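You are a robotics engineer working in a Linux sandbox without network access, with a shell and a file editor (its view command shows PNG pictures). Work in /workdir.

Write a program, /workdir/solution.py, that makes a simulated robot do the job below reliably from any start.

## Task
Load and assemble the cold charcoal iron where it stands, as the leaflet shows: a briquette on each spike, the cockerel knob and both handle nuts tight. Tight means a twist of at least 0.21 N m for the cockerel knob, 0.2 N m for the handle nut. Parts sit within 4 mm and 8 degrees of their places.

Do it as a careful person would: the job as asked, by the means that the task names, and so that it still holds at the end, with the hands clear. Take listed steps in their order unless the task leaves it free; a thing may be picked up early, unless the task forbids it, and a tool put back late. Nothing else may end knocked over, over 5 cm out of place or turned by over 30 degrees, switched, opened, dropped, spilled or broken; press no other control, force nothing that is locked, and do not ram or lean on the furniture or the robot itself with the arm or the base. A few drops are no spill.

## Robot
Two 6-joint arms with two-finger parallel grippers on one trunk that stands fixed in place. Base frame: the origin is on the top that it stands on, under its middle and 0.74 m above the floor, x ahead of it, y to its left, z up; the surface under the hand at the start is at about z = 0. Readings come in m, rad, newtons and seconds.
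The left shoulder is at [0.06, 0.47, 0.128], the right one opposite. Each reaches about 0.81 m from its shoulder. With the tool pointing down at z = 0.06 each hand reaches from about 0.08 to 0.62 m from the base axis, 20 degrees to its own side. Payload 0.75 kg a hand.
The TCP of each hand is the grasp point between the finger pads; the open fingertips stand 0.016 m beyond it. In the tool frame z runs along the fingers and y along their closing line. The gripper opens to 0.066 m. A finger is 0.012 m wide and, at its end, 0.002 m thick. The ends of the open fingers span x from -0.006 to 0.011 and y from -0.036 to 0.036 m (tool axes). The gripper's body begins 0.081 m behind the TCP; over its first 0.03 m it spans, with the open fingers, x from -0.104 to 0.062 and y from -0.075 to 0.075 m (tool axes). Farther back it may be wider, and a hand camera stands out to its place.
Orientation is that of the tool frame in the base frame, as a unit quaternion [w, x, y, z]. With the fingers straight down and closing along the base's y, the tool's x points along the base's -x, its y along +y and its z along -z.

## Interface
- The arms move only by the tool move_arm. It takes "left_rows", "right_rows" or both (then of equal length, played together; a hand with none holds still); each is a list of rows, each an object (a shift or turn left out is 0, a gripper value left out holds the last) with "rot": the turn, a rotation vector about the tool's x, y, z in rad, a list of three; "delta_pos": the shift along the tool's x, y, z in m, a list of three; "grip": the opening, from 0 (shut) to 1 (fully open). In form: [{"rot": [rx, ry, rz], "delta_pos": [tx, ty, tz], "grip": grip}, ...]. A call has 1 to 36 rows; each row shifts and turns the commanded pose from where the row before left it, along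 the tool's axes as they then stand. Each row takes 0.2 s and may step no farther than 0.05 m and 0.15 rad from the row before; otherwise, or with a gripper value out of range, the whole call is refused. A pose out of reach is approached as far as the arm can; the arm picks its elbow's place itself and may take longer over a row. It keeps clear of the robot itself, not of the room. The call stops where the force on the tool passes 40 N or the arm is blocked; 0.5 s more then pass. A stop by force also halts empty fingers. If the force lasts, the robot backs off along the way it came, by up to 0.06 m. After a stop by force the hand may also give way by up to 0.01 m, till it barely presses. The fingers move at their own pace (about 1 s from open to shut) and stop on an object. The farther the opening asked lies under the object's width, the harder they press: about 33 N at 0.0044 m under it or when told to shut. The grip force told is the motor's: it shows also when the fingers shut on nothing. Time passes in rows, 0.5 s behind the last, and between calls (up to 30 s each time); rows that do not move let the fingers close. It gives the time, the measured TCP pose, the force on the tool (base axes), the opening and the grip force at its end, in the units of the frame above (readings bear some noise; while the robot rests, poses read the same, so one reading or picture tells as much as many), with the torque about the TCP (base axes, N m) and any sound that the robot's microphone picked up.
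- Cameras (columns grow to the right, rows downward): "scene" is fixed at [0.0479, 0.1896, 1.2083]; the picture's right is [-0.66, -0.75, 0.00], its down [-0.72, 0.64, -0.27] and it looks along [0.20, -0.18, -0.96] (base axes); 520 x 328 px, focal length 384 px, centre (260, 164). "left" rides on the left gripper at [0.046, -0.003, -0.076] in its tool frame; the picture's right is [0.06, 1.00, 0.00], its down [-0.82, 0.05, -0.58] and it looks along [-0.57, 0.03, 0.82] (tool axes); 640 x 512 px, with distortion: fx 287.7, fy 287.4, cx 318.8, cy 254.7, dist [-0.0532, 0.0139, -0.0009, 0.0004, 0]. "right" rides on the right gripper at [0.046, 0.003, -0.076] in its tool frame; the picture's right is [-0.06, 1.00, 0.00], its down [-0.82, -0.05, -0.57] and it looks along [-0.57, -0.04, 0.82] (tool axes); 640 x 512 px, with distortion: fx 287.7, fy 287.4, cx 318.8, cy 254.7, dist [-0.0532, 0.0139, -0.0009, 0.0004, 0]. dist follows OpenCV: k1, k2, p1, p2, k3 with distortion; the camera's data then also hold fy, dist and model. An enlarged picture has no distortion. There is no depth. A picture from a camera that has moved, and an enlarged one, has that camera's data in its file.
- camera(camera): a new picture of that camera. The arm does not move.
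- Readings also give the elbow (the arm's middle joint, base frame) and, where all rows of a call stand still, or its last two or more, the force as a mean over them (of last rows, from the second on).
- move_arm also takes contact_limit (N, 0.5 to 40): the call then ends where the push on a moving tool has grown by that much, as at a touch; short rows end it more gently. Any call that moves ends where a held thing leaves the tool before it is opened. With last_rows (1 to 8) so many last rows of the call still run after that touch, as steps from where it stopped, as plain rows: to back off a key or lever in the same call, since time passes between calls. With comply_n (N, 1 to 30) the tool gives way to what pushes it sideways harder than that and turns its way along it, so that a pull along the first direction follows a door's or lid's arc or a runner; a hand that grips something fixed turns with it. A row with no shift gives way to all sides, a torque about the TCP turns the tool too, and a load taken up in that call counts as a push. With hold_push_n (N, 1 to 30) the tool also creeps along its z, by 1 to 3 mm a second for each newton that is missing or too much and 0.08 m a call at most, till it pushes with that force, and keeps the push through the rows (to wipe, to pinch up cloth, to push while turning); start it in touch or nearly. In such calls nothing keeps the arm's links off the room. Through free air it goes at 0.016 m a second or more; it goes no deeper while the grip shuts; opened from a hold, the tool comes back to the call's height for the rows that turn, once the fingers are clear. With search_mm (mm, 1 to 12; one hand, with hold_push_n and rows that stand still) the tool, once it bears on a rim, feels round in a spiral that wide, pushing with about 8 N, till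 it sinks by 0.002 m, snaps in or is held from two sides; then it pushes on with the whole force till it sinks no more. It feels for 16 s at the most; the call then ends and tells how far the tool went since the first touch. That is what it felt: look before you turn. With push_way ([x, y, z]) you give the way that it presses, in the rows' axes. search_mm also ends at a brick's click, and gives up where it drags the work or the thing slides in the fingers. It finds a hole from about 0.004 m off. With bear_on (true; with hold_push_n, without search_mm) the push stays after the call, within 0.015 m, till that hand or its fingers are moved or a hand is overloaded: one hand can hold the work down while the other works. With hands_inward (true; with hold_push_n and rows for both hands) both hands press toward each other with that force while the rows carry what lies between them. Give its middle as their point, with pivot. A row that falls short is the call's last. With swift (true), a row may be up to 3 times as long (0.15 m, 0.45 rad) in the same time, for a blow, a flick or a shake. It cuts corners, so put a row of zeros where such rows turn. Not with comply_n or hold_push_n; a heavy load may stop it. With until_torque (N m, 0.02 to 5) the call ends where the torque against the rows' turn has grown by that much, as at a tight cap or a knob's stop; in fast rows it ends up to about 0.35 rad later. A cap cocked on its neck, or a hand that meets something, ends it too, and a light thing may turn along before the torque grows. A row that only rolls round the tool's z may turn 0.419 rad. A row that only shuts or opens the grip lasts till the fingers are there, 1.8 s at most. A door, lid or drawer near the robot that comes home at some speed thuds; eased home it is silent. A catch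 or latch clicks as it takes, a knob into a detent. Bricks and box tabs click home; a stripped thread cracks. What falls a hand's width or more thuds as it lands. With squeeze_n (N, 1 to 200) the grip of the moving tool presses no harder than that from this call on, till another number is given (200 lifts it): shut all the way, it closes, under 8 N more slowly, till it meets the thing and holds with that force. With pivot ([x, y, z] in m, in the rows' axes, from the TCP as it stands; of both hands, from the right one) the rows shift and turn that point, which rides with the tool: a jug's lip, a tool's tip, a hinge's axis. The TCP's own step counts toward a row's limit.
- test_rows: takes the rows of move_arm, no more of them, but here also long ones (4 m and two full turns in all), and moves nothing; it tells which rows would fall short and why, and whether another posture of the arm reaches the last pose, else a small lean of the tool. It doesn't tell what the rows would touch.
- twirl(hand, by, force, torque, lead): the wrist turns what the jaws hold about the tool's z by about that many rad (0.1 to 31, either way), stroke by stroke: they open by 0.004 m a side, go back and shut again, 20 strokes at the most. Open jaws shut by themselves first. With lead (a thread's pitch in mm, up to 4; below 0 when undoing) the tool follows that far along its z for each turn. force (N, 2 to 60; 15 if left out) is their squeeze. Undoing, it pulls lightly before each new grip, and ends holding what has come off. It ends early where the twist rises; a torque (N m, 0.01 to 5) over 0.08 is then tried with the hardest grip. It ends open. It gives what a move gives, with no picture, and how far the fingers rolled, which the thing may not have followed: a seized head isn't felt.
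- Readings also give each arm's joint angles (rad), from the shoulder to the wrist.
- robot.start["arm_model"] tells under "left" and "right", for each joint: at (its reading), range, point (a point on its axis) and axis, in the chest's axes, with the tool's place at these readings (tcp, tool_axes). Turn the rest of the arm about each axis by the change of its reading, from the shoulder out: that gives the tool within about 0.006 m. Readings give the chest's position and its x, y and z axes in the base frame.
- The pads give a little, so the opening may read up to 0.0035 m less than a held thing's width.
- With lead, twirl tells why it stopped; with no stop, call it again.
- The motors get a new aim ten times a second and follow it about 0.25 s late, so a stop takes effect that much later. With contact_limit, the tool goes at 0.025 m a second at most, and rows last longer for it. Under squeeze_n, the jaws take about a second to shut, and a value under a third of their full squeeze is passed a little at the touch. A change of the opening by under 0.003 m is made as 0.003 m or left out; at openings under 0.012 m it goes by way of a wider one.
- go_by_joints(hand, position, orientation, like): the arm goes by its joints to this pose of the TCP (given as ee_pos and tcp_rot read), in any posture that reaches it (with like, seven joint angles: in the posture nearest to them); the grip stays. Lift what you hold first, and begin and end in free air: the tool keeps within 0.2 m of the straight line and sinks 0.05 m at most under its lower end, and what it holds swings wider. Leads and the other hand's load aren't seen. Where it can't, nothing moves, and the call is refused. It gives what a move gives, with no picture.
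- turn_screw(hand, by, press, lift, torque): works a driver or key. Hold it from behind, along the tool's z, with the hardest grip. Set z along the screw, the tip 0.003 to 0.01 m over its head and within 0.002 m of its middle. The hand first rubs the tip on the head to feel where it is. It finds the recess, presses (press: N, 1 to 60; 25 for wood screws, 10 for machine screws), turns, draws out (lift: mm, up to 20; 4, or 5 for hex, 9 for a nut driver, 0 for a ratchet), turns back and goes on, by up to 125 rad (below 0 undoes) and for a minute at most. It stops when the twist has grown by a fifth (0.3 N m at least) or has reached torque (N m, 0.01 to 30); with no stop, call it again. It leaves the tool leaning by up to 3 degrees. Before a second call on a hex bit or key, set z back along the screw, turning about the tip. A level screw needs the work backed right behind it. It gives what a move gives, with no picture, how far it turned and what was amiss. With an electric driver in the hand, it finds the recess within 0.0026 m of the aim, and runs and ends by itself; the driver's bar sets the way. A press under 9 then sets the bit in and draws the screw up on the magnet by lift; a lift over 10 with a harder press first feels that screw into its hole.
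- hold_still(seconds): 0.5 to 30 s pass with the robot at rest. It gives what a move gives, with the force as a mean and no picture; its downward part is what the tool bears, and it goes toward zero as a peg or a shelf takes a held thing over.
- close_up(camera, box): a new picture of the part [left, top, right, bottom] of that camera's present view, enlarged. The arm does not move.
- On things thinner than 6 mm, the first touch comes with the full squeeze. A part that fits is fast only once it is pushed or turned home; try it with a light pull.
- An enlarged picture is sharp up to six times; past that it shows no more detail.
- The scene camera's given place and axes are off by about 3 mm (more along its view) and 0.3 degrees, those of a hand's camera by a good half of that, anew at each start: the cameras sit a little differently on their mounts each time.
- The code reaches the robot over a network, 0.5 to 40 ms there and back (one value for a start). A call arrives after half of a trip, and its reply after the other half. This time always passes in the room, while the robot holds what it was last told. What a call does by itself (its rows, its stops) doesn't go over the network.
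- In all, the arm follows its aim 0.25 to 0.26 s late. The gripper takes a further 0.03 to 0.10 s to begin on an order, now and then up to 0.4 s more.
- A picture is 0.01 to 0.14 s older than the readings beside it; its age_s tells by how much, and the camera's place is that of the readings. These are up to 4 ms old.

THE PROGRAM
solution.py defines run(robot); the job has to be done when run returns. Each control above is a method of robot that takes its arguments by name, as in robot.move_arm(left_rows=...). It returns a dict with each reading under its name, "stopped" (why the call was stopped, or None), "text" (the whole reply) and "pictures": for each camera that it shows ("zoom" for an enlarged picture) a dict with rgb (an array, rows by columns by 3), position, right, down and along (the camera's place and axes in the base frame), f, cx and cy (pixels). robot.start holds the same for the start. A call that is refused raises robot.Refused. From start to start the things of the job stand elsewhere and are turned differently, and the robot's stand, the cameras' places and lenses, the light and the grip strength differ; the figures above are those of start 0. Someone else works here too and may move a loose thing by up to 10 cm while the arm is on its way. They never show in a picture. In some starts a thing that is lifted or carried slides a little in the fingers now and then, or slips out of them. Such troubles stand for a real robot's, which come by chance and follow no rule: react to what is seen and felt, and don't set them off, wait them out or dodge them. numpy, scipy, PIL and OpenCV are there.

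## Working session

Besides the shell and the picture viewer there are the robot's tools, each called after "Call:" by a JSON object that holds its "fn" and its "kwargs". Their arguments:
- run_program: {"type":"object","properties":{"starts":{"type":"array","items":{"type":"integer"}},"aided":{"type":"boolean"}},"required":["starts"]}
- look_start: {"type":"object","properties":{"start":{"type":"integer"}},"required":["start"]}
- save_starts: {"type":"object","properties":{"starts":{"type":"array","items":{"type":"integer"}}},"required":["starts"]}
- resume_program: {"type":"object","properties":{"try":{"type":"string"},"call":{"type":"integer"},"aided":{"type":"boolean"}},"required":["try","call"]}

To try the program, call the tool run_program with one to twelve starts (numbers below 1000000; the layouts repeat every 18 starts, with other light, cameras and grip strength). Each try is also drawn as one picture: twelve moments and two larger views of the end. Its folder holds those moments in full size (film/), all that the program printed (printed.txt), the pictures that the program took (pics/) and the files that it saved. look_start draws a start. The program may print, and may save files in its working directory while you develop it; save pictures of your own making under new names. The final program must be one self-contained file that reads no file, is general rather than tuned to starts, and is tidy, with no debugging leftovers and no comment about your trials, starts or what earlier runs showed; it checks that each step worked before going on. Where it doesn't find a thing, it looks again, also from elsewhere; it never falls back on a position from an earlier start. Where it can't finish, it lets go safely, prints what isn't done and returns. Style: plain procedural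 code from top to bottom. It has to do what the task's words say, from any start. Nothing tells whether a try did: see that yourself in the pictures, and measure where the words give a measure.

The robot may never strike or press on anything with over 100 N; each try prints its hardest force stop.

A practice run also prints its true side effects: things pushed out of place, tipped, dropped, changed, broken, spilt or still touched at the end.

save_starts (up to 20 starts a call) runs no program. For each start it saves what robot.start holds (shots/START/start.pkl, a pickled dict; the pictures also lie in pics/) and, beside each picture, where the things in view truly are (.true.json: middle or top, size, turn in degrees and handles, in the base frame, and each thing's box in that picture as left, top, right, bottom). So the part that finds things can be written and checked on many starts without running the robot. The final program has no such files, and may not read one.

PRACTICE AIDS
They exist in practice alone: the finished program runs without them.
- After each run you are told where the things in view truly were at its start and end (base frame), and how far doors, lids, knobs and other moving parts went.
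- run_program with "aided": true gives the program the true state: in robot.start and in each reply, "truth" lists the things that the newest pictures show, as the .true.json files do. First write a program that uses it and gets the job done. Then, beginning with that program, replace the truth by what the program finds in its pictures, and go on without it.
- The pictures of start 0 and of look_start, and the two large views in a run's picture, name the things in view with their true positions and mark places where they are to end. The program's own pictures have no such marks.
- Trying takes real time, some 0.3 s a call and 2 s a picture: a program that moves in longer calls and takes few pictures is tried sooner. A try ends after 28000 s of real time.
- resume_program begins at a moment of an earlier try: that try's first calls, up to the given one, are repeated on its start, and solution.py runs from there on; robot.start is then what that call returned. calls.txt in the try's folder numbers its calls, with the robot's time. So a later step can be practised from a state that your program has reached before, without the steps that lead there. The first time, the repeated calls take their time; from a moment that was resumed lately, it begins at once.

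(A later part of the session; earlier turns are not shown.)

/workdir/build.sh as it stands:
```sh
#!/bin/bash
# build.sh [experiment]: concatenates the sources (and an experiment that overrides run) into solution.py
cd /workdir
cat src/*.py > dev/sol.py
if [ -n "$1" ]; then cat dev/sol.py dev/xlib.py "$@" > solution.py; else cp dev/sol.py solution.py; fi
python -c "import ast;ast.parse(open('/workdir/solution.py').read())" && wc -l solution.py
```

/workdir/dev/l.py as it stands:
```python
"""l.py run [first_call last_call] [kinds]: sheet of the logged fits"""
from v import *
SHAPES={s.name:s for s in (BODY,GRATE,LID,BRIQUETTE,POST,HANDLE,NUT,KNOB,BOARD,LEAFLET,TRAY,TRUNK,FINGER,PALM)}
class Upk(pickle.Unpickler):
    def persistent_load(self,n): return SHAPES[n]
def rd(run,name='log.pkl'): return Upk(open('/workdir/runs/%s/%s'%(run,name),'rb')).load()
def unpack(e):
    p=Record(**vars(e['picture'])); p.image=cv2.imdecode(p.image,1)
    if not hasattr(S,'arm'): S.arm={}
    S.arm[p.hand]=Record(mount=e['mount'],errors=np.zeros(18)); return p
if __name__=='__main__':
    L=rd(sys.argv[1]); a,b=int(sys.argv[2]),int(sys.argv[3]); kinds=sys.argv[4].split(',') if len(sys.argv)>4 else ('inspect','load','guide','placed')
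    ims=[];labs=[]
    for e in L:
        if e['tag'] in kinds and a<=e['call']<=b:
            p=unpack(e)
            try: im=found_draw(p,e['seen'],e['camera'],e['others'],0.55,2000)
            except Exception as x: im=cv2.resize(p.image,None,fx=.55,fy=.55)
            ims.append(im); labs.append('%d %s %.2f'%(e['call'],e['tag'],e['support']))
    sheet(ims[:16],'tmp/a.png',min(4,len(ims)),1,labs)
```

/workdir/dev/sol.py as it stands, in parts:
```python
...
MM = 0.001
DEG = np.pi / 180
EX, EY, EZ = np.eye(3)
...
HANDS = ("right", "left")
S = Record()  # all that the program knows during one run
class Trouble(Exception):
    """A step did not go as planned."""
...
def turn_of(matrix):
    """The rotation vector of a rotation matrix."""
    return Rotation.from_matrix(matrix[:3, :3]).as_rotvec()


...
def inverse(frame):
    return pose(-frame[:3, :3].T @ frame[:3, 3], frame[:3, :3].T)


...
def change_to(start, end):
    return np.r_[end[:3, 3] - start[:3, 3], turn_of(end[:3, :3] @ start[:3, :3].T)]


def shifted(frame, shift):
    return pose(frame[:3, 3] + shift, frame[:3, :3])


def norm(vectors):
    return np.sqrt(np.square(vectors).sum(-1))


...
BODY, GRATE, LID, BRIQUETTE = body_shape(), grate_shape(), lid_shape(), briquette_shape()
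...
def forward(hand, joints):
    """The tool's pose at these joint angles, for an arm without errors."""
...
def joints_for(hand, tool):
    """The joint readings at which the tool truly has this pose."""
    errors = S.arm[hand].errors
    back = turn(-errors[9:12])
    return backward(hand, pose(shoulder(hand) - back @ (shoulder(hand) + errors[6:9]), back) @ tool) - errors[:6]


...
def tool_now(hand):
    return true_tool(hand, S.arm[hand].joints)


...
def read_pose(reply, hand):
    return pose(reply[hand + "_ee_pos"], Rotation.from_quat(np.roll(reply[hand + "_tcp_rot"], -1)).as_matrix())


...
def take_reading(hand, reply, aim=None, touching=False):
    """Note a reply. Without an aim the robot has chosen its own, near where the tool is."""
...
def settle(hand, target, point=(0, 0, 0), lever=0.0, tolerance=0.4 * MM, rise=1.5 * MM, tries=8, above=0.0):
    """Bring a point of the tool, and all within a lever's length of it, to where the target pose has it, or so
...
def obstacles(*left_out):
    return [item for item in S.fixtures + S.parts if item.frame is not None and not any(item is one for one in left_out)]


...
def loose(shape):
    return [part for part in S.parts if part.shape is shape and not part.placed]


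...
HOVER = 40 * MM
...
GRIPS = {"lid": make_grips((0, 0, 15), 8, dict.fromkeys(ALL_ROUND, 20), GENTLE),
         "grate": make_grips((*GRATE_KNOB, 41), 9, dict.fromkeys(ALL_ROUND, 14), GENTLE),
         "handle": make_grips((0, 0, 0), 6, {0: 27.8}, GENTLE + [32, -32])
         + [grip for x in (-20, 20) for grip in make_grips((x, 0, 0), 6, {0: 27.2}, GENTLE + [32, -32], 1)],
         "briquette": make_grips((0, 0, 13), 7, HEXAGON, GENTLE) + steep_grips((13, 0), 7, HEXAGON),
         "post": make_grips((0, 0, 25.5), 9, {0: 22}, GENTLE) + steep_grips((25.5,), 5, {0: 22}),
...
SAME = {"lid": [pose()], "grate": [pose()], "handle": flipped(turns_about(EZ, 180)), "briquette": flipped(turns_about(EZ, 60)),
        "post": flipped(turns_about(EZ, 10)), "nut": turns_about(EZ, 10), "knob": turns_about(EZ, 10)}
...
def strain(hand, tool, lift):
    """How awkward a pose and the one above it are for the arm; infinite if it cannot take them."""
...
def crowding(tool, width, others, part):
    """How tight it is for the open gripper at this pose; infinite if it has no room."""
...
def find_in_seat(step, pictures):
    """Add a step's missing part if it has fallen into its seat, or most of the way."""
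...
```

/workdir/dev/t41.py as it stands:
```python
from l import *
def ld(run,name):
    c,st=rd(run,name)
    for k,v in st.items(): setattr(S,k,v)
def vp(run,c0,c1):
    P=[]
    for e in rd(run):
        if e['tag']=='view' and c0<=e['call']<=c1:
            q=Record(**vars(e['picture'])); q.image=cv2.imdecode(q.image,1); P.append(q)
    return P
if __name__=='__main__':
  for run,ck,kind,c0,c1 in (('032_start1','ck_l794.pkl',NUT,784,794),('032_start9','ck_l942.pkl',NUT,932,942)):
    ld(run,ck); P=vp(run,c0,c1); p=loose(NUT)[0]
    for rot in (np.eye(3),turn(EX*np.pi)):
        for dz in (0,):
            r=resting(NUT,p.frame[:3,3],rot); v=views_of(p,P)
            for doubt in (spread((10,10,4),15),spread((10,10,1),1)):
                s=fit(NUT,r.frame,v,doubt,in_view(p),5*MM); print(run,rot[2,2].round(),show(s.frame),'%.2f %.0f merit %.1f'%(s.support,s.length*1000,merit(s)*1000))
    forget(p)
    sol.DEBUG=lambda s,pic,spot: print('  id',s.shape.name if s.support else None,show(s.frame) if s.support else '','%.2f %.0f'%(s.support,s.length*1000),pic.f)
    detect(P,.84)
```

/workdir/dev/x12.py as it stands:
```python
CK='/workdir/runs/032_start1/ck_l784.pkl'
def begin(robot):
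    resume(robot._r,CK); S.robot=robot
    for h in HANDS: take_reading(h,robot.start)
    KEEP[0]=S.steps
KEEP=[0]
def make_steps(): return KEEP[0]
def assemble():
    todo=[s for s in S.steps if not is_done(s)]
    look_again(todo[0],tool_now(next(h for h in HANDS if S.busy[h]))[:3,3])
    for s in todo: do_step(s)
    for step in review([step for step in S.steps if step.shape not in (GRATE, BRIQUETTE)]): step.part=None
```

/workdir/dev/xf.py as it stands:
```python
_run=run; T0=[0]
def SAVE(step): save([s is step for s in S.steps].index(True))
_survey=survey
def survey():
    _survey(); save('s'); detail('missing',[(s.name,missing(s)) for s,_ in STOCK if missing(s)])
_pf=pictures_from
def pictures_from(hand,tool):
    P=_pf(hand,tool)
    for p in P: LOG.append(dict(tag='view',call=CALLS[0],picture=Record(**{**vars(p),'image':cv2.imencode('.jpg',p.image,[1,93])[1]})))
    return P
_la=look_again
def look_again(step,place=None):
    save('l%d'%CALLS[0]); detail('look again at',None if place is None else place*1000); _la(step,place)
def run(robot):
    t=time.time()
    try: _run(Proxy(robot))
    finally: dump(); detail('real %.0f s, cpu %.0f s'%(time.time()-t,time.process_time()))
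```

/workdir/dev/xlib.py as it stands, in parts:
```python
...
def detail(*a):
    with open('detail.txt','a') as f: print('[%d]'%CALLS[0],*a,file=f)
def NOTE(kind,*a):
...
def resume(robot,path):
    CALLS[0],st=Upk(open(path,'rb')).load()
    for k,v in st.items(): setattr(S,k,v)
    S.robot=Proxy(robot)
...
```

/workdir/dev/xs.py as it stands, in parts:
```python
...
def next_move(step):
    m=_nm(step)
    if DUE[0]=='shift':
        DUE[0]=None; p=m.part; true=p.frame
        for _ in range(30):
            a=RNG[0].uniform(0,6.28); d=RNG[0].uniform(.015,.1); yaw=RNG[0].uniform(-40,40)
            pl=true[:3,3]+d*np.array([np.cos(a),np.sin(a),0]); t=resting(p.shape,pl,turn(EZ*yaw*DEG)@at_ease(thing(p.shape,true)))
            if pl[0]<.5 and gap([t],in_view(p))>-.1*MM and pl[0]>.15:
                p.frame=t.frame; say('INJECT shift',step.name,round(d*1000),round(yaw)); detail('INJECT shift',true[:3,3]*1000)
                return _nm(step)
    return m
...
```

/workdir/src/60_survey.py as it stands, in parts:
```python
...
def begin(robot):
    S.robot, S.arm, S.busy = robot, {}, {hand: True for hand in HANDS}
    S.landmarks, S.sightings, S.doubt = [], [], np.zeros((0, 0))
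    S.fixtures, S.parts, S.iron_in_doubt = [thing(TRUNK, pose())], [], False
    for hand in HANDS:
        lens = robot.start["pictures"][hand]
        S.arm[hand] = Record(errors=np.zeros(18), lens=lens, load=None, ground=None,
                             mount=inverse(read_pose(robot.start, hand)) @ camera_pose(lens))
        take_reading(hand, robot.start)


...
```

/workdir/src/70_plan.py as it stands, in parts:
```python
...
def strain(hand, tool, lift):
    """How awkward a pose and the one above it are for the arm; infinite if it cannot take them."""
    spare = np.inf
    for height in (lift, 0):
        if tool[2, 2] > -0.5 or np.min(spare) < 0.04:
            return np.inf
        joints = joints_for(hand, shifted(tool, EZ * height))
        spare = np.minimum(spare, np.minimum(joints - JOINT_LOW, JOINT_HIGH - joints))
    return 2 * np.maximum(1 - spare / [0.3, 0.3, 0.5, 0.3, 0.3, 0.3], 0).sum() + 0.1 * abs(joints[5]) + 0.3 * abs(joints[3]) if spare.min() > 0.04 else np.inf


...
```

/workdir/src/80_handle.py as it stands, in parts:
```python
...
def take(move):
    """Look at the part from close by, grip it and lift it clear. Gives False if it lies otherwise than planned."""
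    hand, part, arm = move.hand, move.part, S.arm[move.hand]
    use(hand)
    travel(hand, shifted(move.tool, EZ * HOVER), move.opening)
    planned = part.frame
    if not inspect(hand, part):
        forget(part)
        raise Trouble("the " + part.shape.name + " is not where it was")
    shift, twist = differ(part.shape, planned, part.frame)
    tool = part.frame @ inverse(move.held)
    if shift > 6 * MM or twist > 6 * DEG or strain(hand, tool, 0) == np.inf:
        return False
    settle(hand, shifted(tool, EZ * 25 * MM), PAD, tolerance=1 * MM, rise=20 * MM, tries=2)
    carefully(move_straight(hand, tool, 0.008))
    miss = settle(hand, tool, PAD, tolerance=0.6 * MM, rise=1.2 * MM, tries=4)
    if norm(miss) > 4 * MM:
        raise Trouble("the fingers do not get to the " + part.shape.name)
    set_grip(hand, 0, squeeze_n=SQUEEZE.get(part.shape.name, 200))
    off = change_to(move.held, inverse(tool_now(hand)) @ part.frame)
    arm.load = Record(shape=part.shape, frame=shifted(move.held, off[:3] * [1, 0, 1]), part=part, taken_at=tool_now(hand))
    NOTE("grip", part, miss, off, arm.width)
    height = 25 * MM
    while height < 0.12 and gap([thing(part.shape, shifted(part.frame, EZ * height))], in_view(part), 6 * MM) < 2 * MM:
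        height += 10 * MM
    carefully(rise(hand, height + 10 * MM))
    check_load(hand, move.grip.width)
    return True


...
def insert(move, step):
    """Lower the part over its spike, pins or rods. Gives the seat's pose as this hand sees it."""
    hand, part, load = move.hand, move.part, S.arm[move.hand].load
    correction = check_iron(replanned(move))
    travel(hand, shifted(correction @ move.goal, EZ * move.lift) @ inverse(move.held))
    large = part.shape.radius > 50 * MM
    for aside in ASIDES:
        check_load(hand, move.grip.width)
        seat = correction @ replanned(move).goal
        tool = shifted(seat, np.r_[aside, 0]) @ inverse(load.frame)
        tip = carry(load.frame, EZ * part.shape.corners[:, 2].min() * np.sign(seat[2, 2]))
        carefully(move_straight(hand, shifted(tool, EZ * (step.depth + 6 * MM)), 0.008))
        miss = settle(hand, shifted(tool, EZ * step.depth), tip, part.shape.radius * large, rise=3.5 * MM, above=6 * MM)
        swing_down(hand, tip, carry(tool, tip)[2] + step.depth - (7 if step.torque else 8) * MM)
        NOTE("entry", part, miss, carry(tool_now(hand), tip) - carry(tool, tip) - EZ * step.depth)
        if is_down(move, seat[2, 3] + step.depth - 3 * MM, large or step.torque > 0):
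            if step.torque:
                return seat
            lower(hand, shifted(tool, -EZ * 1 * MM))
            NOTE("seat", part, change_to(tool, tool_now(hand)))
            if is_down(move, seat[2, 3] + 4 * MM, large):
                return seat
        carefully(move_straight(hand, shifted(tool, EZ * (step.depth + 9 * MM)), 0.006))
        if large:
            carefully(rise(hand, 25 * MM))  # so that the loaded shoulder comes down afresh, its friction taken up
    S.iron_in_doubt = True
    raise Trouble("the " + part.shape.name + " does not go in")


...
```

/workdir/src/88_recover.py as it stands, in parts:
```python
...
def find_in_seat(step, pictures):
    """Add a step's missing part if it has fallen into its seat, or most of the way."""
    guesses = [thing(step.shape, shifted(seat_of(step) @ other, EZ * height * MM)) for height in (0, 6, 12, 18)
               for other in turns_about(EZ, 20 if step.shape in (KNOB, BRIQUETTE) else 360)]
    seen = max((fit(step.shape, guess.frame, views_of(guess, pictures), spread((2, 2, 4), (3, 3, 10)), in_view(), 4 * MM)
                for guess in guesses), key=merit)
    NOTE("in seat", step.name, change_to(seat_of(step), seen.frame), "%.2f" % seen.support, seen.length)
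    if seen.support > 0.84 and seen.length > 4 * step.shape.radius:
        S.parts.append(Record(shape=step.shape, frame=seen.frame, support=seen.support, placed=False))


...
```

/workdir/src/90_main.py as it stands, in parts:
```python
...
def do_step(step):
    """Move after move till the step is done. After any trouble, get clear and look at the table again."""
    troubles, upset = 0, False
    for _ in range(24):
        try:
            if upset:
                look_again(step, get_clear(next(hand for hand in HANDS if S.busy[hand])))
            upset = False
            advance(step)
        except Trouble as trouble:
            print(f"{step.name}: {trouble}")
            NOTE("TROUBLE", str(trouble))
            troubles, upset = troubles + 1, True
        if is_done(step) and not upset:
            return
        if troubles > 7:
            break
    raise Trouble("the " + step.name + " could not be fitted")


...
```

View /workdir/tmp/a.png

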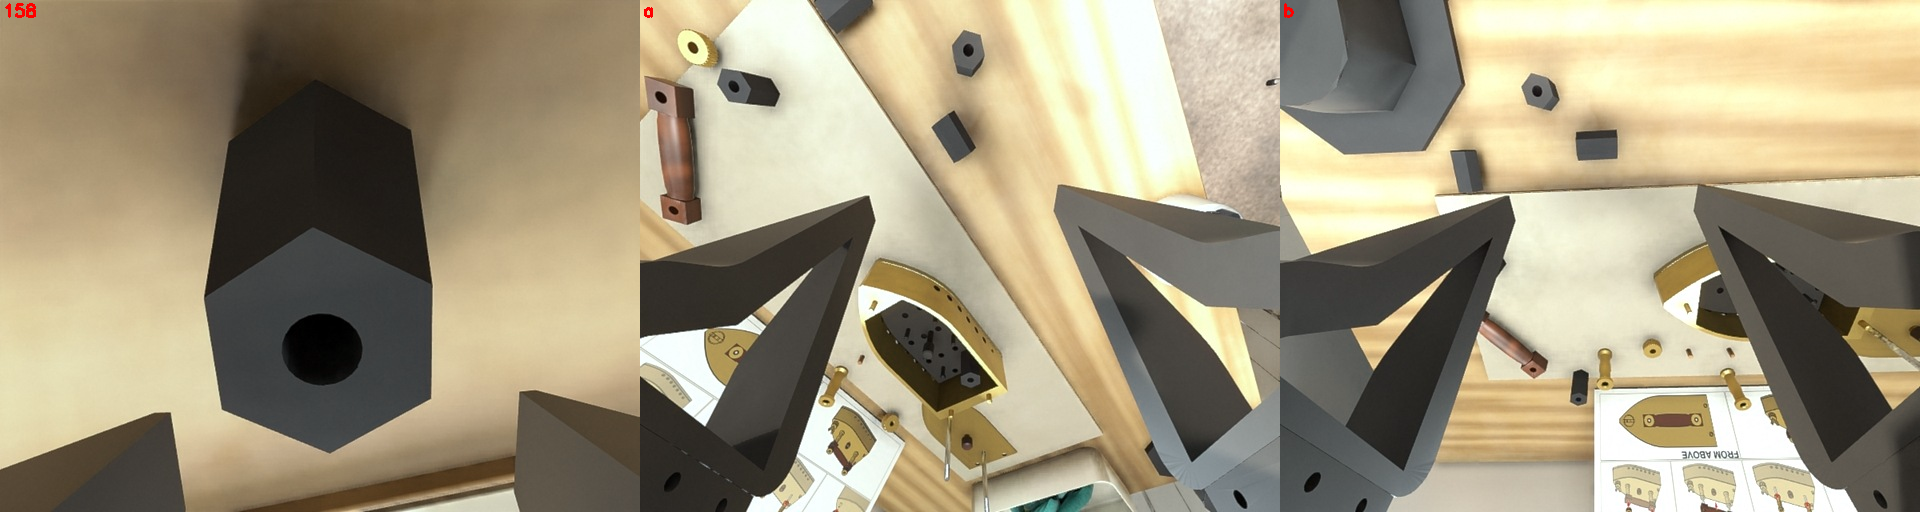

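```bash
cd /workdir && cat > dev/x13.py <<'EOF'
def run(robot):
    resume(robot,'/workdir/runs/034_start17/ck_l329.pkl')
    for h in HANDS: take_reading(h,robot.start)
    p=loose(BRIQUETTE)[0]; h='right'; now=read_pose(robot.start,h); seen=set(); n=0
    for g in GRIPS['briquette']:
        for same in SAME['briquette']:
            tool=p.frame@same@g.frame
            if g.spare or strain(h,tool,HOVER)==np.inf: continue
            q=joints_for(h,tool); key=tuple((q*8).round())
            if key in seen: continue
            seen.add(key)
            st=inverse(now)@forward(h,q)
            r=robot.test_rows(right_rows=[{'delta_pos':st[:3,3].tolist(),'rot':turn_of(st).tolist()}])
            t=r['text'] if isinstance(r,dict) else str(r)
            print(g.pitch,q.round(2).tolist(),'crowd %.1f'%crowding(tool,g.width+.008,obstacles(p),p),t[:330 if n<3 else 150].replace('\n',' ')); n+=1
            if n>28: return
EOF
./build.sh dev/x13.py
```

```text
2065 solution.py
```

Call:
{"fn": "resume_program", "kwargs": {"try": "034_start17", "call": 329}}

```text
start 17: the program ran to its end; ended at 460 s after 29 calls; force stops 0; side effects: none; picture: runs/035_start17/film.png
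truly, at the start (base frame, m): fire grate middle [0.226, 0.219, 0.033], turned -124.0 degrees; charcoal briquette middle [0.133, -0.211, 0.021], turned 41.0 degrees; charcoal briquette middle [0.235, -0.397, 0.029], turned 141.0 degrees; charcoal briquette middle [0.26, -0.288, 0.029], turned 67.0 degrees; charcoal briquette middle [0.303, -0.239, 0.029], turned -2.0 degrees; charcoal briquette middle [0.321, -0.395, 0.029], turned -136.0 degrees; charcoal briquette middle [0.337, -0.336, 0.029], turned 83.0 degrees; iron lid middle [0.422, 0.177, 0.056], turned -90.0 degrees; handle post middle [0.436, -0.147, 0.036], turned -137.0 degrees; handle post middle [0.441, -0.198, 0.036], turned -59.0 degrees; wooden handle middle [0.385, -0.285, 0.018], turned -90.0 degrees; cockerel knob middle [0.493, -0.128, 0.018], turned -7.0 degrees; handle nut middle [0.433, -0.266, 0.016], turned 118.0 degrees; handle nut middle [0.489, -0.392, 0.016], turned 80.0 degrees; teal t-shirt middle [0.389, 0.459, 0.036], its own corners (two of the hem, then the upper outer ends) [[0.385, 0.538, 0.005], [0.393, 0.466, 0.005], [0.291, 0.41, 0.005], [0.466, 0.514, 0.005]], the middle of its top edge [0.366, 0.375, 0.009], 21% lying open; washing tray middle [0.38, 0.462, 0.03], turned -90.0 degrees
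truly, at the end (base frame, m): fire grate middle [0.326, -0.044, 0.045], turned -90.0 degrees; charcoal briquette middle [0.304, 0.011, 0.05], turned 150.0 degrees; charcoal briquette middle [0.351, 0.011, 0.05], turned -29.0 degrees; charcoal briquette middle [0.084, -0.349, 0.012], turned 81.0 degrees; charcoal briquette middle [0.302, -0.071, 0.05], turned 30.0 degrees; charcoal briquette middle [0.304, -0.03, 0.05], turned -150.0 degrees; charcoal briquette middle [0.349, -0.032, 0.05], turned 29.0 degrees; iron lid middle [0.422, 0.177, 0.056], turned -90.0 degrees; handle post middle [0.436, -0.147, 0.036], turned -137.0 degrees; handle post middle [0.441, -0.198, 0.036], turned -59.0 degrees; wooden handle middle [0.385, -0.285, 0.018], turned -90.0 degrees; cockerel knob middle [0.493, -0.128, 0.018], turned -7.0 degrees; handle nut middle [0.433, -0.266, 0.016], turned 118.0 degrees; handle nut middle [0.489, -0.392, 0.016], turned 80.0 degrees; teal t-shirt middle [0.389, 0.459, 0.036], its own corners (two of the hem, then the upper outer ends) [[0.385, 0.538, 0.005], [0.393, 0.466, 0.005], [0.291, 0.41, 0.005], [0.466, 0.514, 0.005]], the middle of its top edge [0.366, 0.375, 0.009], 21% lying open; washing tray middle [0.38, 0.462, 0.03], turned -90.0 degrees
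y; short by 0.046 m and 1.274 rad; no clear posture reaches the last pose
-57 [0.83, 0.13, 2.45, 0.2, 1.36, 1.04] crowd inf right hand would fall short: row 1 (row 1: joint 6 at its end (1 is at the shoulder); short by 0.082 m and 2.339 rad; no clear posture reaches the las
62 [1.82, 0.06, 2.51, -0.31, 1.31, 2.06] crowd inf right hand would fall short: row 1 (row 1: joint 6 at its end (1 is at the shoulder); short by 0.073 m and 2.217 rad; no clear posture reaches the las
62 [0.89, 0.09, 2.46, 0.16, 1.34, -2.04] crowd inf right hand would fall short: row 1 (row 1: the arm would meet the robot's body; short by 0.069 m and 0.419 rad; no clear posture reaches the last pose
-62 [1.82, 0.06, 2.51, -0.31, 1.31, -1.08] crowd inf right hand would fall short: row 1 (row 1: the arm would meet the robot's body; short by 0.068 m and 0.96 rad; no clear posture reaches the last pose 
-62 [0.89, 0.09, 2.46, 0.16, 1.34, 1.11] crowd inf right hand would fall short: row 1 (row 1: joint 6 at its end (1 is at the shoulder); short by 0.082 m and 2.339 rad; no clear posture reaches the las
67 [1.75, 0.03, 2.52, -0.27, 1.29, 1.99] crowd inf right hand would fall short: row 1 (row 1: joint 6 at its end (1 is at the shoulder); short by 0.075 m and 2.251 rad; another posture of the arm reach
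67 [0.96, 0.06, 2.47, 0.12, 1.31, -1.97] crowd inf right hand would fall short: row 1 (row 1: the arm would meet the robot's body; short by 0.069 m and 0.471 rad; no clear posture reaches the last pose
-67 [1.75, 0.03, 2.52, -0.27, 1.29, -1.15] crowd inf right hand would fall short: row 1 (row 1: the arm would meet the robot's body; short by 0.069 m and 0.908 rad; no clear posture reaches the last pose
-67 [0.96, 0.06, 2.47, 0.12, 1.31, 1.17] crowd inf right hand would fall short: row 1 (row 1: joint 6 at its end (1 is at the shoulder); short by 0.082 m and 2.339 rad; no clear posture reaches the las
72 [1.68, 0.0, 2.52, -0.22, 1.27, 1.91] crowd inf right hand would fall short: row 1 (row 1: joint 6 at its end (1 is at the shoulder); short by 0.076 m and 2.251 rad; another posture of the arm reach
72 [1.03, 0.03, 2.48, 0.08, 1.29, -1.9] crowd inf right hand would fall short: row 1 (row 1: the arm would meet the robot's body; short by 0.068 m and 0.489 rad; no clear posture reaches the last pose
-72 [1.68, 0.0, 2.52, -0.22, 1.27, -1.23] crowd inf right hand would fall short: row 1 (row 1: the arm would meet the robot's body; short by 0.069 m and 0.855 rad; another posture of the arm reaches the
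```

```bash
cd /workdir && head -17 runs/035_start17/printed.txt | sed 's/right hand would fall short: row 1//; s/(1 is at the shoulder)//' | cut -c1-260
```

```text
37 [0.17, 0.2, 2.64, 0.57, 1.31, 2.76] crowd inf  (row 1: the arm would meet the robot's body; short by 0.07 m and 0.419 rad; no clear posture reaches the last pose from here)
37 [0.62, 0.31, 2.4, 0.32, 1.48, -2.3] crowd inf  (row 1: the arm would meet the robot's body; short by 0.067 m and 0.384 rad; no clear posture reaches the last pose from here)
-37 [0.17, 0.2, 2.64, 0.57, 1.31, -0.38] crowd inf  (row 1: the arm would meet the robot's body; short by 0.032 m and 0.89 rad; no clear posture reaches the last pose from here)
-37 [0.62, 0.31, 2.4, 0.32, 1.48, 0.84] crowd inf  (row 1: joint 6 at its end ; short by 0.083 m and 2.339 rad; no clear posture reaches the las
42 [0.16, 0.12, 2.69, 0.59, 1.27, 2.76] crowd inf  (row 1: the arm would meet the robot's body; short by 0.07 m and 0.419 rad; no clear posture reaches the last pose 
42 [0.67, 0.26, 2.41, 0.29, 1.45, -2.25] crowd inf  (row 1: the arm would meet the robot's body; short by 0.067 m and 0.367 rad; no clear posture reaches the last pose
-42 [0.16, 0.12, 2.69, 0.59, 1.27, -0.38] crowd inf  (row 1: the arm would meet the robot's body; short by 0.036 m and 1.012 rad; no clear posture reaches the last pose
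-42 [0.67, 0.26, 2.41, 0.29, 1.45, 0.89] crowd inf  (row 1: joint 6 at its end ; short by 0.083 m and 2.321 rad; no clear posture reaches the las
47 [0.14, 0.03, 2.74, 0.61, 1.22, 2.77] crowd inf  (row 1: the arm would meet the robot's body; short by 0.07 m and 0.401 rad; no clear posture reaches the last pose 
47 [0.72, 0.21, 2.42, 0.27, 1.42, -2.21] crowd inf  (row 1: the arm would meet the robot's body; short by 0.067 m and 0.367 rad; no clear posture reaches the last pose
-47 [0.14, 0.03, 2.74, 0.61, 1.22, -0.37] crowd inf  (row 1: the arm would meet the robot's body; short by 0.04 m and 1.1 rad; no clear posture reaches the last pose fr
-47 [0.72, 0.21, 2.42, 0.27, 1.42, 0.94] crowd inf  (row 1: joint 6 at its end ; short by 0.083 m and 2.339 rad; no clear posture reaches the las
52 [0.77, 0.17, 2.44, 0.23, 1.39, -2.15] crowd inf  (row 1: the arm would meet the robot's body; short by 0.067 m and 0.367 rad; no clear posture reaches the last pose
-52 [0.13, -0.06, 2.78, 0.63, 1.18, -0.36] crowd inf  (row 1: the arm would meet the robot's body; short by 0.043 m and 1.204 rad; no clear posture reaches the last pose
-52 [0.77, 0.17, 2.44, 0.23, 1.39, 0.99] crowd inf  (row 1: joint 6 at its end ; short by 0.083 m and 2.339 rad; no clear posture reaches the las
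57 [0.83, 0.13, 2.45, 0.2, 1.36, -2.1] crowd inf  (row 1: the arm would meet the robot's body; short by 0.068 m and 0.384 rad; no clear posture reaches the last pose
-57 [0.13, -0.15, 2.83, 0.64, 1.14, -0.34] crowd inf  (row 1: the arm would meet the robot's body; short by 0.046 m and 1.274 rad; no clear posture reaches the last pose
```

```bash
cd /workdir && python - <<'EOF'
def sub(f,a,b):
    s=open(f).read(); assert s.count(a)==1,(f,a,s.count(a)); open(f,'w').write(s.replace(a,b))
sub('src/60_survey.py','load=None, ground=None,','load=None, ground=None, barred=[],')
sub('src/70_plan.py','''    spare = np.inf
    for height in (lift, 0):''','''    if any(norm(change_to(tool, other) / np.repeat([30 * MM, 20 * DEG], 3)) < 1 for other in S.arm[hand].barred):
        return np.inf
    spare = np.inf
    for height in (lift, 0):''')
sub('src/80_handle.py','''    """Look at the part from close by, grip it and lift it clear. Gives False if it lies otherwise than planned."""''','''    """Look at the part from close by, grip it and lift it clear. Gives False if another plan is needed."""''')
sub('src/80_handle.py','''    planned = part.frame
''','''    if norm(tool_now(hand)[:3, 3] - move.tool[:3, 3] - EZ * HOVER) > 20 * MM:
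        arm.barred.append(move.tool)
        return False
    planned = part.frame
''')
sub('src/80_handle.py','''        raise Trouble("the fingers do not get''','''        arm.barred.append(tool)
        raise Trouble("the fingers do not get''')
sub('src/90_main.py','range(24)','range(30)')
sub('dev/x12.py','032_start1/ck_l784','034_start17/ck_l329')
sub('dev/x12.py',"    KEEP[0]=S.steps","    KEEP[0]=S.steps\n    for h in HANDS: S.arm[h].barred=[]")
sub('dev/x12.py',"for s in todo: do_step(s)","for s in todo[:1]: do_step(s)\n    return")
EOF
./build.sh dev/x12.py dev/xf.py
```

```text
2086 solution.py
```

Call:
{"fn": "resume_program", "kwargs": {"try": "034_start17", "call": 329}}

```text
start 17: the program ran to its end; ended at 901 s after 423 calls; force stops 0; side effects: none; picture: runs/036_start17/film.png
truly, at the start (base frame, m): fire grate middle [0.226, 0.219, 0.033], turned -124.0 degrees; charcoal briquette middle [0.133, -0.211, 0.021], turned 41.0 degrees; charcoal briquette middle [0.235, -0.397, 0.029], turned 141.0 degrees; charcoal briquette middle [0.26, -0.288, 0.029], turned 67.0 degrees; charcoal briquette middle [0.303, -0.239, 0.029], turned -2.0 degrees; charcoal briquette middle [0.321, -0.395, 0.029], turned -136.0 degrees; charcoal briquette middle [0.337, -0.336, 0.029], turned 83.0 degrees; iron lid middle [0.422, 0.177, 0.056], turned -90.0 degrees; handle post middle [0.436, -0.147, 0.036], turned -137.0 degrees; handle post middle [0.441, -0.198, 0.036], turned -59.0 degrees; wooden handle middle [0.385, -0.285, 0.018], turned -90.0 degrees; cockerel knob middle [0.493, -0.128, 0.018], turned -7.0 degrees; handle nut middle [0.433, -0.266, 0.016], turned 118.0 degrees; handle nut middle [0.489, -0.392, 0.016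], turned 80.0 degrees; teal t-shirt middle [0.389, 0.459, 0.036], its own corners (two of the hem, then the upper outer ends) [[0.385, 0.538, 0.005], [0.393, 0.466, 0.005], [0.291, 0.41, 0.005], [0.466, 0.514, 0.005]], the middle of its top edge [0.366, 0.375, 0.009], 21% lying open; washing tray middle [0.38, 0.462, 0.03], turned -90.0 degrees
truly, at the end (base frame, m): fire grate middle [0.326, -0.044, 0.045], turned -90.0 degrees; charcoal briquette middle [0.304, 0.011, 0.05], turned 150.0 degrees; charcoal briquette middle [0.351, 0.011, 0.05], turned -29.0 degrees; charcoal briquette middle [0.084, -0.349, 0.012], turned 81.0 degrees; charcoal briquette middle [0.302, -0.071, 0.05], turned 30.0 degrees; charcoal briquette middle [0.304, -0.03, 0.05], turned -150.0 degrees; charcoal briquette middle [0.349, -0.032, 0.05], turned 29.0 degrees; iron lid middle [0.422, 0.177, 0.056], turned -90.0 degrees; handle post middle [0.436, -0.147, 0.036], turned -137.0 degrees; handle post middle [0.441, -0.198, 0.036], turned -59.0 degrees; wooden handle middle [0.385, -0.285, 0.018], turned -90.0 degrees; cockerel knob middle [0.493, -0.128, 0.018], turned -7.0 degrees; handle nut middle [0.433, -0.266, 0.016], turned 118.0 degrees; handle nut middle [0.489, -0.392, 0.016], turned 80.0 degrees; teal t-shirt middle [0.389, 0.459, 0.036], its own corners (two of the hem, then the upper outer ends) [[0.385, 0.538, 0.005], [0.393, 0.466, 0.005], [0.291, 0.41, 0.005], [0.466, 0.514, 0.005]], the middle of its top edge [0.366, 0.375, 0.009], 21% lying open; washing tray middle [0.38, 0.462, 0.03], turned -90.0 degrees
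briquette 6: the fingers do not get to the briquette
briquette 6: no way to take a briquette
briquette 6: no way to take a briquette
briquette 6: no way to take a briquette
briquette 6: no way to take a briquette
briquette 6: no way to take a briquette
briquette 6: the briquette is not where it was
briquette 6: no way to take a briquette
Giving up: the briquette 6 could not be fitted
Not done: briquette 6, lid, cockerel knob, rear post, front post, handle, rear nut, front nut
```

```bash
cd /workdir && grep -E "MOVE|TROUBLE|inspect|looked|forget|STOPPED" runs/036_start17/detail.txt | cut -c1-150 | head -50
```

```text
[339] forget knob [ 502.2 -107.2   21.6] 0.64
[339] looked 0 [('knob', 1)]
[385] looked 1 []
[385] MOVE briquette right pitch 47 cost 6.9 [  94. -347.   13.] tilt 90 -> [ 340. -380.] tilt 180
[387] MOVE briquette right pitch -52 cost 7.4 [  94. -347.   13.] tilt 90 -> [ 340. -380.] tilt 180
[389] inspect briquette [-0.1 -0.2  0.3  0.   0.   0. ] sup 0.95 len 187
[397] TROUBLE the fingers do not get to the briquette
[408] forget knob [ 502.2 -107.1   22. ] 0.62
[408] looked 0 [('knob', 1)]
[454] looked 1 []
[454] TROUBLE no way to take a briquette
[464] looked 0 [('briquette', 1)]
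[511] looked 1 []
[511] TROUBLE no way to take a briquette
[521] looked 0 [('briquette', 1)]
[568] looked 1 []
[568] TROUBLE no way to take a briquette
[578] looked 0 [('briquette', 1)]
[625] looked 1 []
[625] TROUBLE no way to take a briquette
[635] looked 0 [('briquette', 1)]
[682] looked 1 []
[682] TROUBLE no way to take a briquette
[692] looked 0 []
[692] MOVE briquette right pitch 6 cost 0.9 [354. -66.  63.] tilt 2 FINAL
[695] inspect briquette [-12.7 -12.    0.9   1.9   0.8   2.6] sup 0.25 len 131
[695] TROUBLE the briquette is not where it was
[705] looked 0 [('briquette', 1)]
[751] looked 1 []
[751] TROUBLE no way to take a briquette
```

```bash
cd /workdir && export OMP_NUM_THREADS=1 OPENBLAS_NUM_THREADS=1 && grep -h "in seat" runs/03[46]_start*/detail.txt | cut -c1-150; grep -E "TROUBLE|looked|look again" runs/032_start4/detail.txt | sed -n 5,12p | cut -c1-100; cat > dev/t46.py <<'EOF'
from t41 import *
import re
sol.NOTE=lambda k,*a: print('  ',k,a[0],np.r_[a[1][:3]*1000,a[1][3:]/DEG].round(1),a[2],'%.0f'%(a[3]*1000)) if k=='in seat' else None
def case(run,c0,c1,si):
    ld(run,'ck_l%d.pkl'%c0); P=vp(run,c0,c1); print(run,c0,len(P)); n=len(S.parts); find_in_seat(S.steps[si],P)
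    return P
if __name__=='__main__':
    case('036_start17',682,692,6)
    c=[int(x) for x in re.findall(r'checkpoint l(\d+)',open('runs/032_start4/detail.txt').read()) if int(x)>750][0]
    case('032_start4',c,c+10,11)
EOF
python dev/t46.py
```

```text
[464] in seat briquette 6 [ 0.1  0.6 18.6  2.1  3.4 79.3] 0.82 217.7
[521] in seat briquette 6 [ 0.3 -0.  20.3  2.7 -4.4  8.4] 0.81 228.6
[578] in seat briquette 6 [-0.1  0.3  6.1  5.5  0.3 62.5] 0.80 195.1
[635] in seat briquette 6 [  -0.5    0.5   20.3    5.5   -5.6 -175.9] 0.84 224.3
[692] in seat briquette 6 [-0.8  0.  12.1 -2.1  0.3 59.4] 0.86 199.0
[705] in seat briquette 6 [ -0.1   0.2  -0.1  -2.6  -1.9 -66.3] 0.56 307.1
[331] look again at [270.8 -45.2 229.7]
[341] looked 0 []
[371] TROUBLE stopped in row 1 (left hand): the force on the tool passed its limit at 40 N (the read
[377] look again at [424.9 190.5  32.2]
[387] looked 0 []
[432] TROUBLE left the tool
[434] look again at [507.7  69.8 131.1]
[444] looked 0 []
036_start17 682 12
   in seat briquette 6 [ -1.3   0.3  12.2  -2.5   2.7 161.6] 0.74 258
032_start4 753 8
   in seat handle [-0.3  0.5  0.   0.  -0.5  0.4] 0.96 882
```

```bash
cd /workdir && python - <<'EOF'
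def sub(f,a,b):
    s=open(f).read(); assert s.count(a)==1,(f,a,s.count(a)); open(f,'w').write(s.replace(a,b))
sub('src/88_recover.py','if seen.support > 0.84 and seen.length > 4 * step','if seen.support > 0.92 and seen.length > 4 * step')
sub('src/90_main.py','''        except Trouble as trouble:
            print(f"{step.name}''','''        except (Trouble, S.robot.Refused) as trouble:
            print(f"{step.name}''')
sub('src/80_handle.py','miss = settle(hand, shifted(tool, EZ * step.depth)','settle(hand, shifted(tool, EZ * step.depth)')
sub('src/80_handle.py','NOTE("entry", part, miss, ','NOTE("entry", part, ')
EOF
cat src/45_calib.py; grep -n '.\{121,\}' src/*.py | grep -v "NOTE(" | cut -c1-230
```

```text
# ---------------------------------------------------------------- calibration

ERROR_SIZES = np.r_[0.01, 0.012, 0.015, 0.04, 0.04, 0.04, [3 * MM] * 3, [0.3 * DEG] * 3, [2 * MM] * 3, [0.25 * DEG] * 3]


def seen_from(camera, frame, shift, rotation):
    """What a doubt about the camera's pose (mm, degrees) means for a pose that it sees."""
    lever = np.eye(6)
    lever[:3, 3:] = np.cross(frame[:3, 3] - camera[:3, 3], np.eye(3))
    return lever @ spread(shift, rotation) @ lever.T


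def make_landmark(shape, frame, doubt):
    """A thing at rest whose pose is worked out together with the errors of the arms."""
    S.landmarks.append(Record(shape=shape, frame=frame, first=frame, stiffness=np.linalg.inv(doubt)))
    return S.landmarks[-1]


def add_sighting(landmark, picture, camera, seen):
    blur = np.linalg.inv(np.eye(6) + seen.weight @ seen_from(camera, seen.frame, 0.15, 0.07))
    weight, pull = blur @ seen.weight, blur @ seen.pull
    S.sightings.append(Record(landmark=landmark, picture=Record(hand=picture.hand, joints=picture.joints),
                              camera=camera, frame=seen.frame, weight=weight,
                              offset=np.linalg.solve(weight + np.linalg.inv(spread(20, 10)), pull)))


def sighting_miss(sighting, errors, frame):
    moved = sighting.camera @ inverse(camera_of(sighting.picture, errors)) @ frame
    return change_to(sighting.frame, moved) - sighting.offset


def calibrate(rounds=2):
    """Fit the errors of both arms and the poses of the landmarks to all sightings."""
    for _ in range(rounds):
        errors = np.concatenate([S.arm[hand].errors for hand in HANDS])
        weight = linalg.block_diag(np.diag(np.tile(ERROR_SIZES, 2) ** -2), *[mark.stiffness for mark in S.landmarks])
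        pull = -weight @ np.concatenate([errors] + [change_to(mark.first, mark.frame) for mark in S.landmarks])
        for sighting in S.sightings:
            hand, frame = sighting.picture.hand, sighting.landmark.frame
            mark = [other is sighting.landmark for other in S.landmarks].index(True)
            columns = np.r_[18 * HANDS.index(hand) + np.arange(18), 36 + 6 * mark + np.arange(6)]
            miss = sighting_miss(sighting, S.arm[hand].errors, frame)
            if norm(miss[:3]) > 1 * MM or not hasattr(sighting, "slopes"):
                sighting.slopes = np.array([sighting_miss(sighting, S.arm[hand].errors + step[:18], nudged(frame, step[18:]))
                                            - miss for step in 1e-5 * np.eye(24)]).T / 1e-5
            doubt = sighting.slopes @ S.doubt[np.ix_(columns, columns)] @ sighting.slopes.T if columns[-1] < len(S.doubt) \
                else spread(10, 5)
            sighting.surprise = miss @ np.linalg.solve(np.eye(6) + sighting.weight @ doubt, sighting.weight) @ miss
            trusted = sighting.slopes.T @ sighting.weight / (1 + sighting.surprise / 40)
            weight[np.ix_(columns, columns)] += trusted @ sighting.slopes
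            pull[columns] -= trusted @ miss
        S.doubt = np.linalg.inv(weight)
        change = S.doubt @ pull
        for index, hand in enumerate(HANDS):
            S.arm[hand].errors = S.arm[hand].errors + change[18 * index:18 * index + 18]
        for mark, step in zip(S.landmarks, change[36:].reshape(-1, 6)):
            mark.frame = nudged(mark.frame, step)
src/20_shapes.py:42:                rows.append(edge_samples(start, end, normals[face], normals[other], SHARP if flatness < 0.77 else SMOOTH, spacing))
src/20_shapes.py:130:    return make_shape("briquette", "black", [prism(corners, -21, 21)], [rim(circle(4.5), 21 * up, up) for up in (1, -1)])
src/20_shapes.py:156:                [(3.3, 23.8), (10.7, 23.8), (11.2, 30), (11, 35.7), (6.8, 35.7)], [(11.2, 29.8), (14.1, 30.7), (11.1, 33)]]
src/20_shapes.py:168:    return make_shape("palm", None, [block((-32, 40), (-75, 75), (-111, -81)), block((-104, -32), (-28, 28), (-140, -81)),
src/20_shapes.py:188:    seats = [turned(profile, (50, y), 12) for y in (-470, 470) for profile in ([(110, 0), (110, 30)], [(75, 0), (75, 170)])]
src/30_arm.py:175:        take_reading(hand, S.robot.go_by_joints(hand=hand, position=tool[:3, 3].tolist(), like=np.insert(joints, 2, 0).tolist(),
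src/30_arm.py:176:                                                orientation=np.roll(Rotation.from_matrix(tool[:3, :3]).as_quat(), 1).tolist()))
src/40_vision.py:73:                result[near] = np.where(drop > 0, share, 0).max(1).clip(0) < np.where(drop < 0, share, 1).min(1).clip(None, 1)
src/42_search.py:87:        results.append(Record(shape=guess.shape, frame=pose(ray_to_level(small, camera, spot, place[2]), guess.frame[:3, :3]),
src/45_calib.py:46:                sighting.slopes = np.array([sighting_miss(sighting, S.arm[hand].errors + step[:18], nudged(frame, step[18:]))
src/45_calib.py:48:            doubt = sighting.slopes @ S.doubt[np.ix_(columns, columns)] @ sighting.slopes.T if columns[-1] < len(S.doubt) \
src/50_moves.py:16:    return [item for item in S.fixtures + S.parts if item.frame is not None and not any(item is one for one in left_out)]
src/60_survey.py:7:             "left": [((0.32, 0.07, 0.26), 0), ((0.41, 0.12, 0.25), -8), ((0.33, 0.22, 0.25), 0), ((0.26, 0.2, 0.25), 15)]}
src/60_survey.py:50:    seen = fit(landmark.shape, landmark.frame, [(picture, camera)], seen_from(camera, landmark.frame, shift, rotation), others)
src/60_survey.py:88:        level = pose(np.r_[seen.frame[:2, 3], BOARD_HEIGHT * MM], turn(EZ * np.arctan2(seen.frame[1, 0], seen.frame[0, 0])))
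src/62_find.py:39:    return thing(shape, pose(np.r_[place[:2], ground_at(place) - lowest(thing(shape, pose(rotation=rotation)))], rotation))
src/62_find.py:47:        clear = in_picture(picture, pixels(picture, camera, points)) & ~hidden(points, camera[:3, 3], own_fingers(picture, camera), 0)
src/62_find.py:75:                guesses.append(thing(shape, pose(ray_to_level(picture, camera, spot, guess.frame[2, 3]), guess.frame[:3, :3])))
src/62_find.py:123:                patches = [patch for patch in blobs(picture, shapes[0].colour, known) if areas[0] < patch[1] / MM ** 2 < areas[1]
src/62_find.py:131:                if seen.support > least_support and seen.length > 4 * seen.shape.radius and gap([seen], known) > -4 * MM:
src/70_plan.py:42:SAME = {"lid": [pose()], "grate": [pose()], "handle": flipped(turns_about(EZ, 180)), "briquette": flipped(turns_about(EZ, 60)),
src/70_plan.py:59:    return 2 * np.maximum(1 - spare / [0.3, 0.3, 0.5, 0.3, 0.3, 0.3], 0).sum() + 0.1 * abs(joints[5]) + 0.3 * abs(joints[3]) if spare.min() > 0.04 else np.inf
src/70_plan.py:93:                picks.append(Record(hand=hand, grip=grip, cost=cost, tool=tool, held=inverse(tool) @ frame, opening=opening))
src/70_plan.py:127:        leans = [lean for lean in range(0, RIGHTS_ITSELF.get(part.shape.name, 0) + 1, 5) if lean == 0 or abs(pitch) - lean > 35]
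src/70_plan.py:129:        return [(resting(part.shape, spot, (tool_pose(spot, yaw * DEG, (pitch - np.sign(pitch) * lean) * DEG) @ pick.held)[:3, :3]).frame,
src/70_plan.py:182:    for hand in sorted({pick.hand for pick in picks}, key=lambda hand: min(pick.cost for pick in picks if pick.hand == hand)):
src/70_plan.py:187:                onward = move and (standing_move(part, picks_of(part, frame, 92, [hand]), spot) if step else Record(cost=0))
src/70_plan.py:199:    for part in sorted(loose(step.shape), key=lambda part: min(norm(part.frame[:2, 3] - other.frame[:2, 3]) for other in obstacles(part)), reverse=True):
src/70_plan.py:212:            move = norm(other.frame[:2, 3] - part.frame[:2, 3]) < other.shape.radius + 0.06 and turning_move(other, picks_of(other, other.frame), None)
src/80_handle.py:55:        slid = [fit(load.shape, slide @ seen.frame, views, spread((4, 1, 4), (3, 5, 5)), others, 4 * MM + 0.03 * load.shape.radius)
src/80_handle.py:70:        reached += sweep(hand, (reached or [S.arm[hand].joints])[-1], raised(hand, S.arm[hand].joints, start[2, 3] + height))
src/80_handle.py:98:    arm.load = Record(shape=part.shape, frame=shifted(move.held, off[:3] * [1, 0, 1]), part=part, taken_at=tool_now(hand))
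src/80_handle.py:172:    picture = Record(hand=hand, image=lens["rgb"], f=lens["f"], centre=np.array([lens["cx"], lens["cy"]]), width=arm.width)
src/80_handle.py:177:    """Look at the iron from above a part's place. Gives how its pose, as this hand sees it, differs from the known one."""
src/85_screw.py:18:    return tool_pose(place + GRIPS[part.shape.name][0].frame[:3, 3], np.arctan2(-tool[1, 0], -tool[0, 0])) @ pose(-EX * PAD_MIDDLE)
src/85_screw.py:40:                             for other in turns_about(EZ, 20 if part.shape is KNOB else 360) for height in (0, -3)], key=merit)
src/88_recover.py:19:                    for tool in [viewpoint(np.r_[place[:2], 0.02], yaw * DEG, pitch * DEG, 0, 0.3)]), key=lambda view: view[0])
src/88_recover.py:22:        if cost < np.inf and len(chosen) < count and all(abs(yaw - other[0]) > 45 for other in chosen) and is_free(hand, tool):
src/88_recover.py:34:    for picture in [picture for picture in pictures if best.support < 0.8 and picture.f < 1.2 * S.arm[picture.hand].lens["f"]]:
src/88_recover.py:60:    seen = max((fit(step.shape, guess.frame, views_of(guess, pictures), spread((2, 2, 4), (3, 3, 10)), in_view(), 4 * MM)
src/88_recover.py:70:    rounds = [[] if place is None else views_around(place, 2)] + [[(hand, tool_pose(spot, yaw * DEG, pitch * DEG)) for hand in HANDS
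src/88_recover.py:87:    """Bring a hand up into free air, empty. What it holds is set down where it was taken. Gives where that part may be."""
src/88_recover.py:94:    elif arm.width < STROKE_OPENING - 2 * MM and any(part.placed and norm(part.frame[:3, 3] - place) < 0.03 for part in S.parts):
src/88_recover.py:100:        tool = shifted(load.taken_at, EZ * max(ground_at(load.taken_at[:3, 3]) - lowest(thing(load.shape, load.taken_at @ load.frame)), 0))
```

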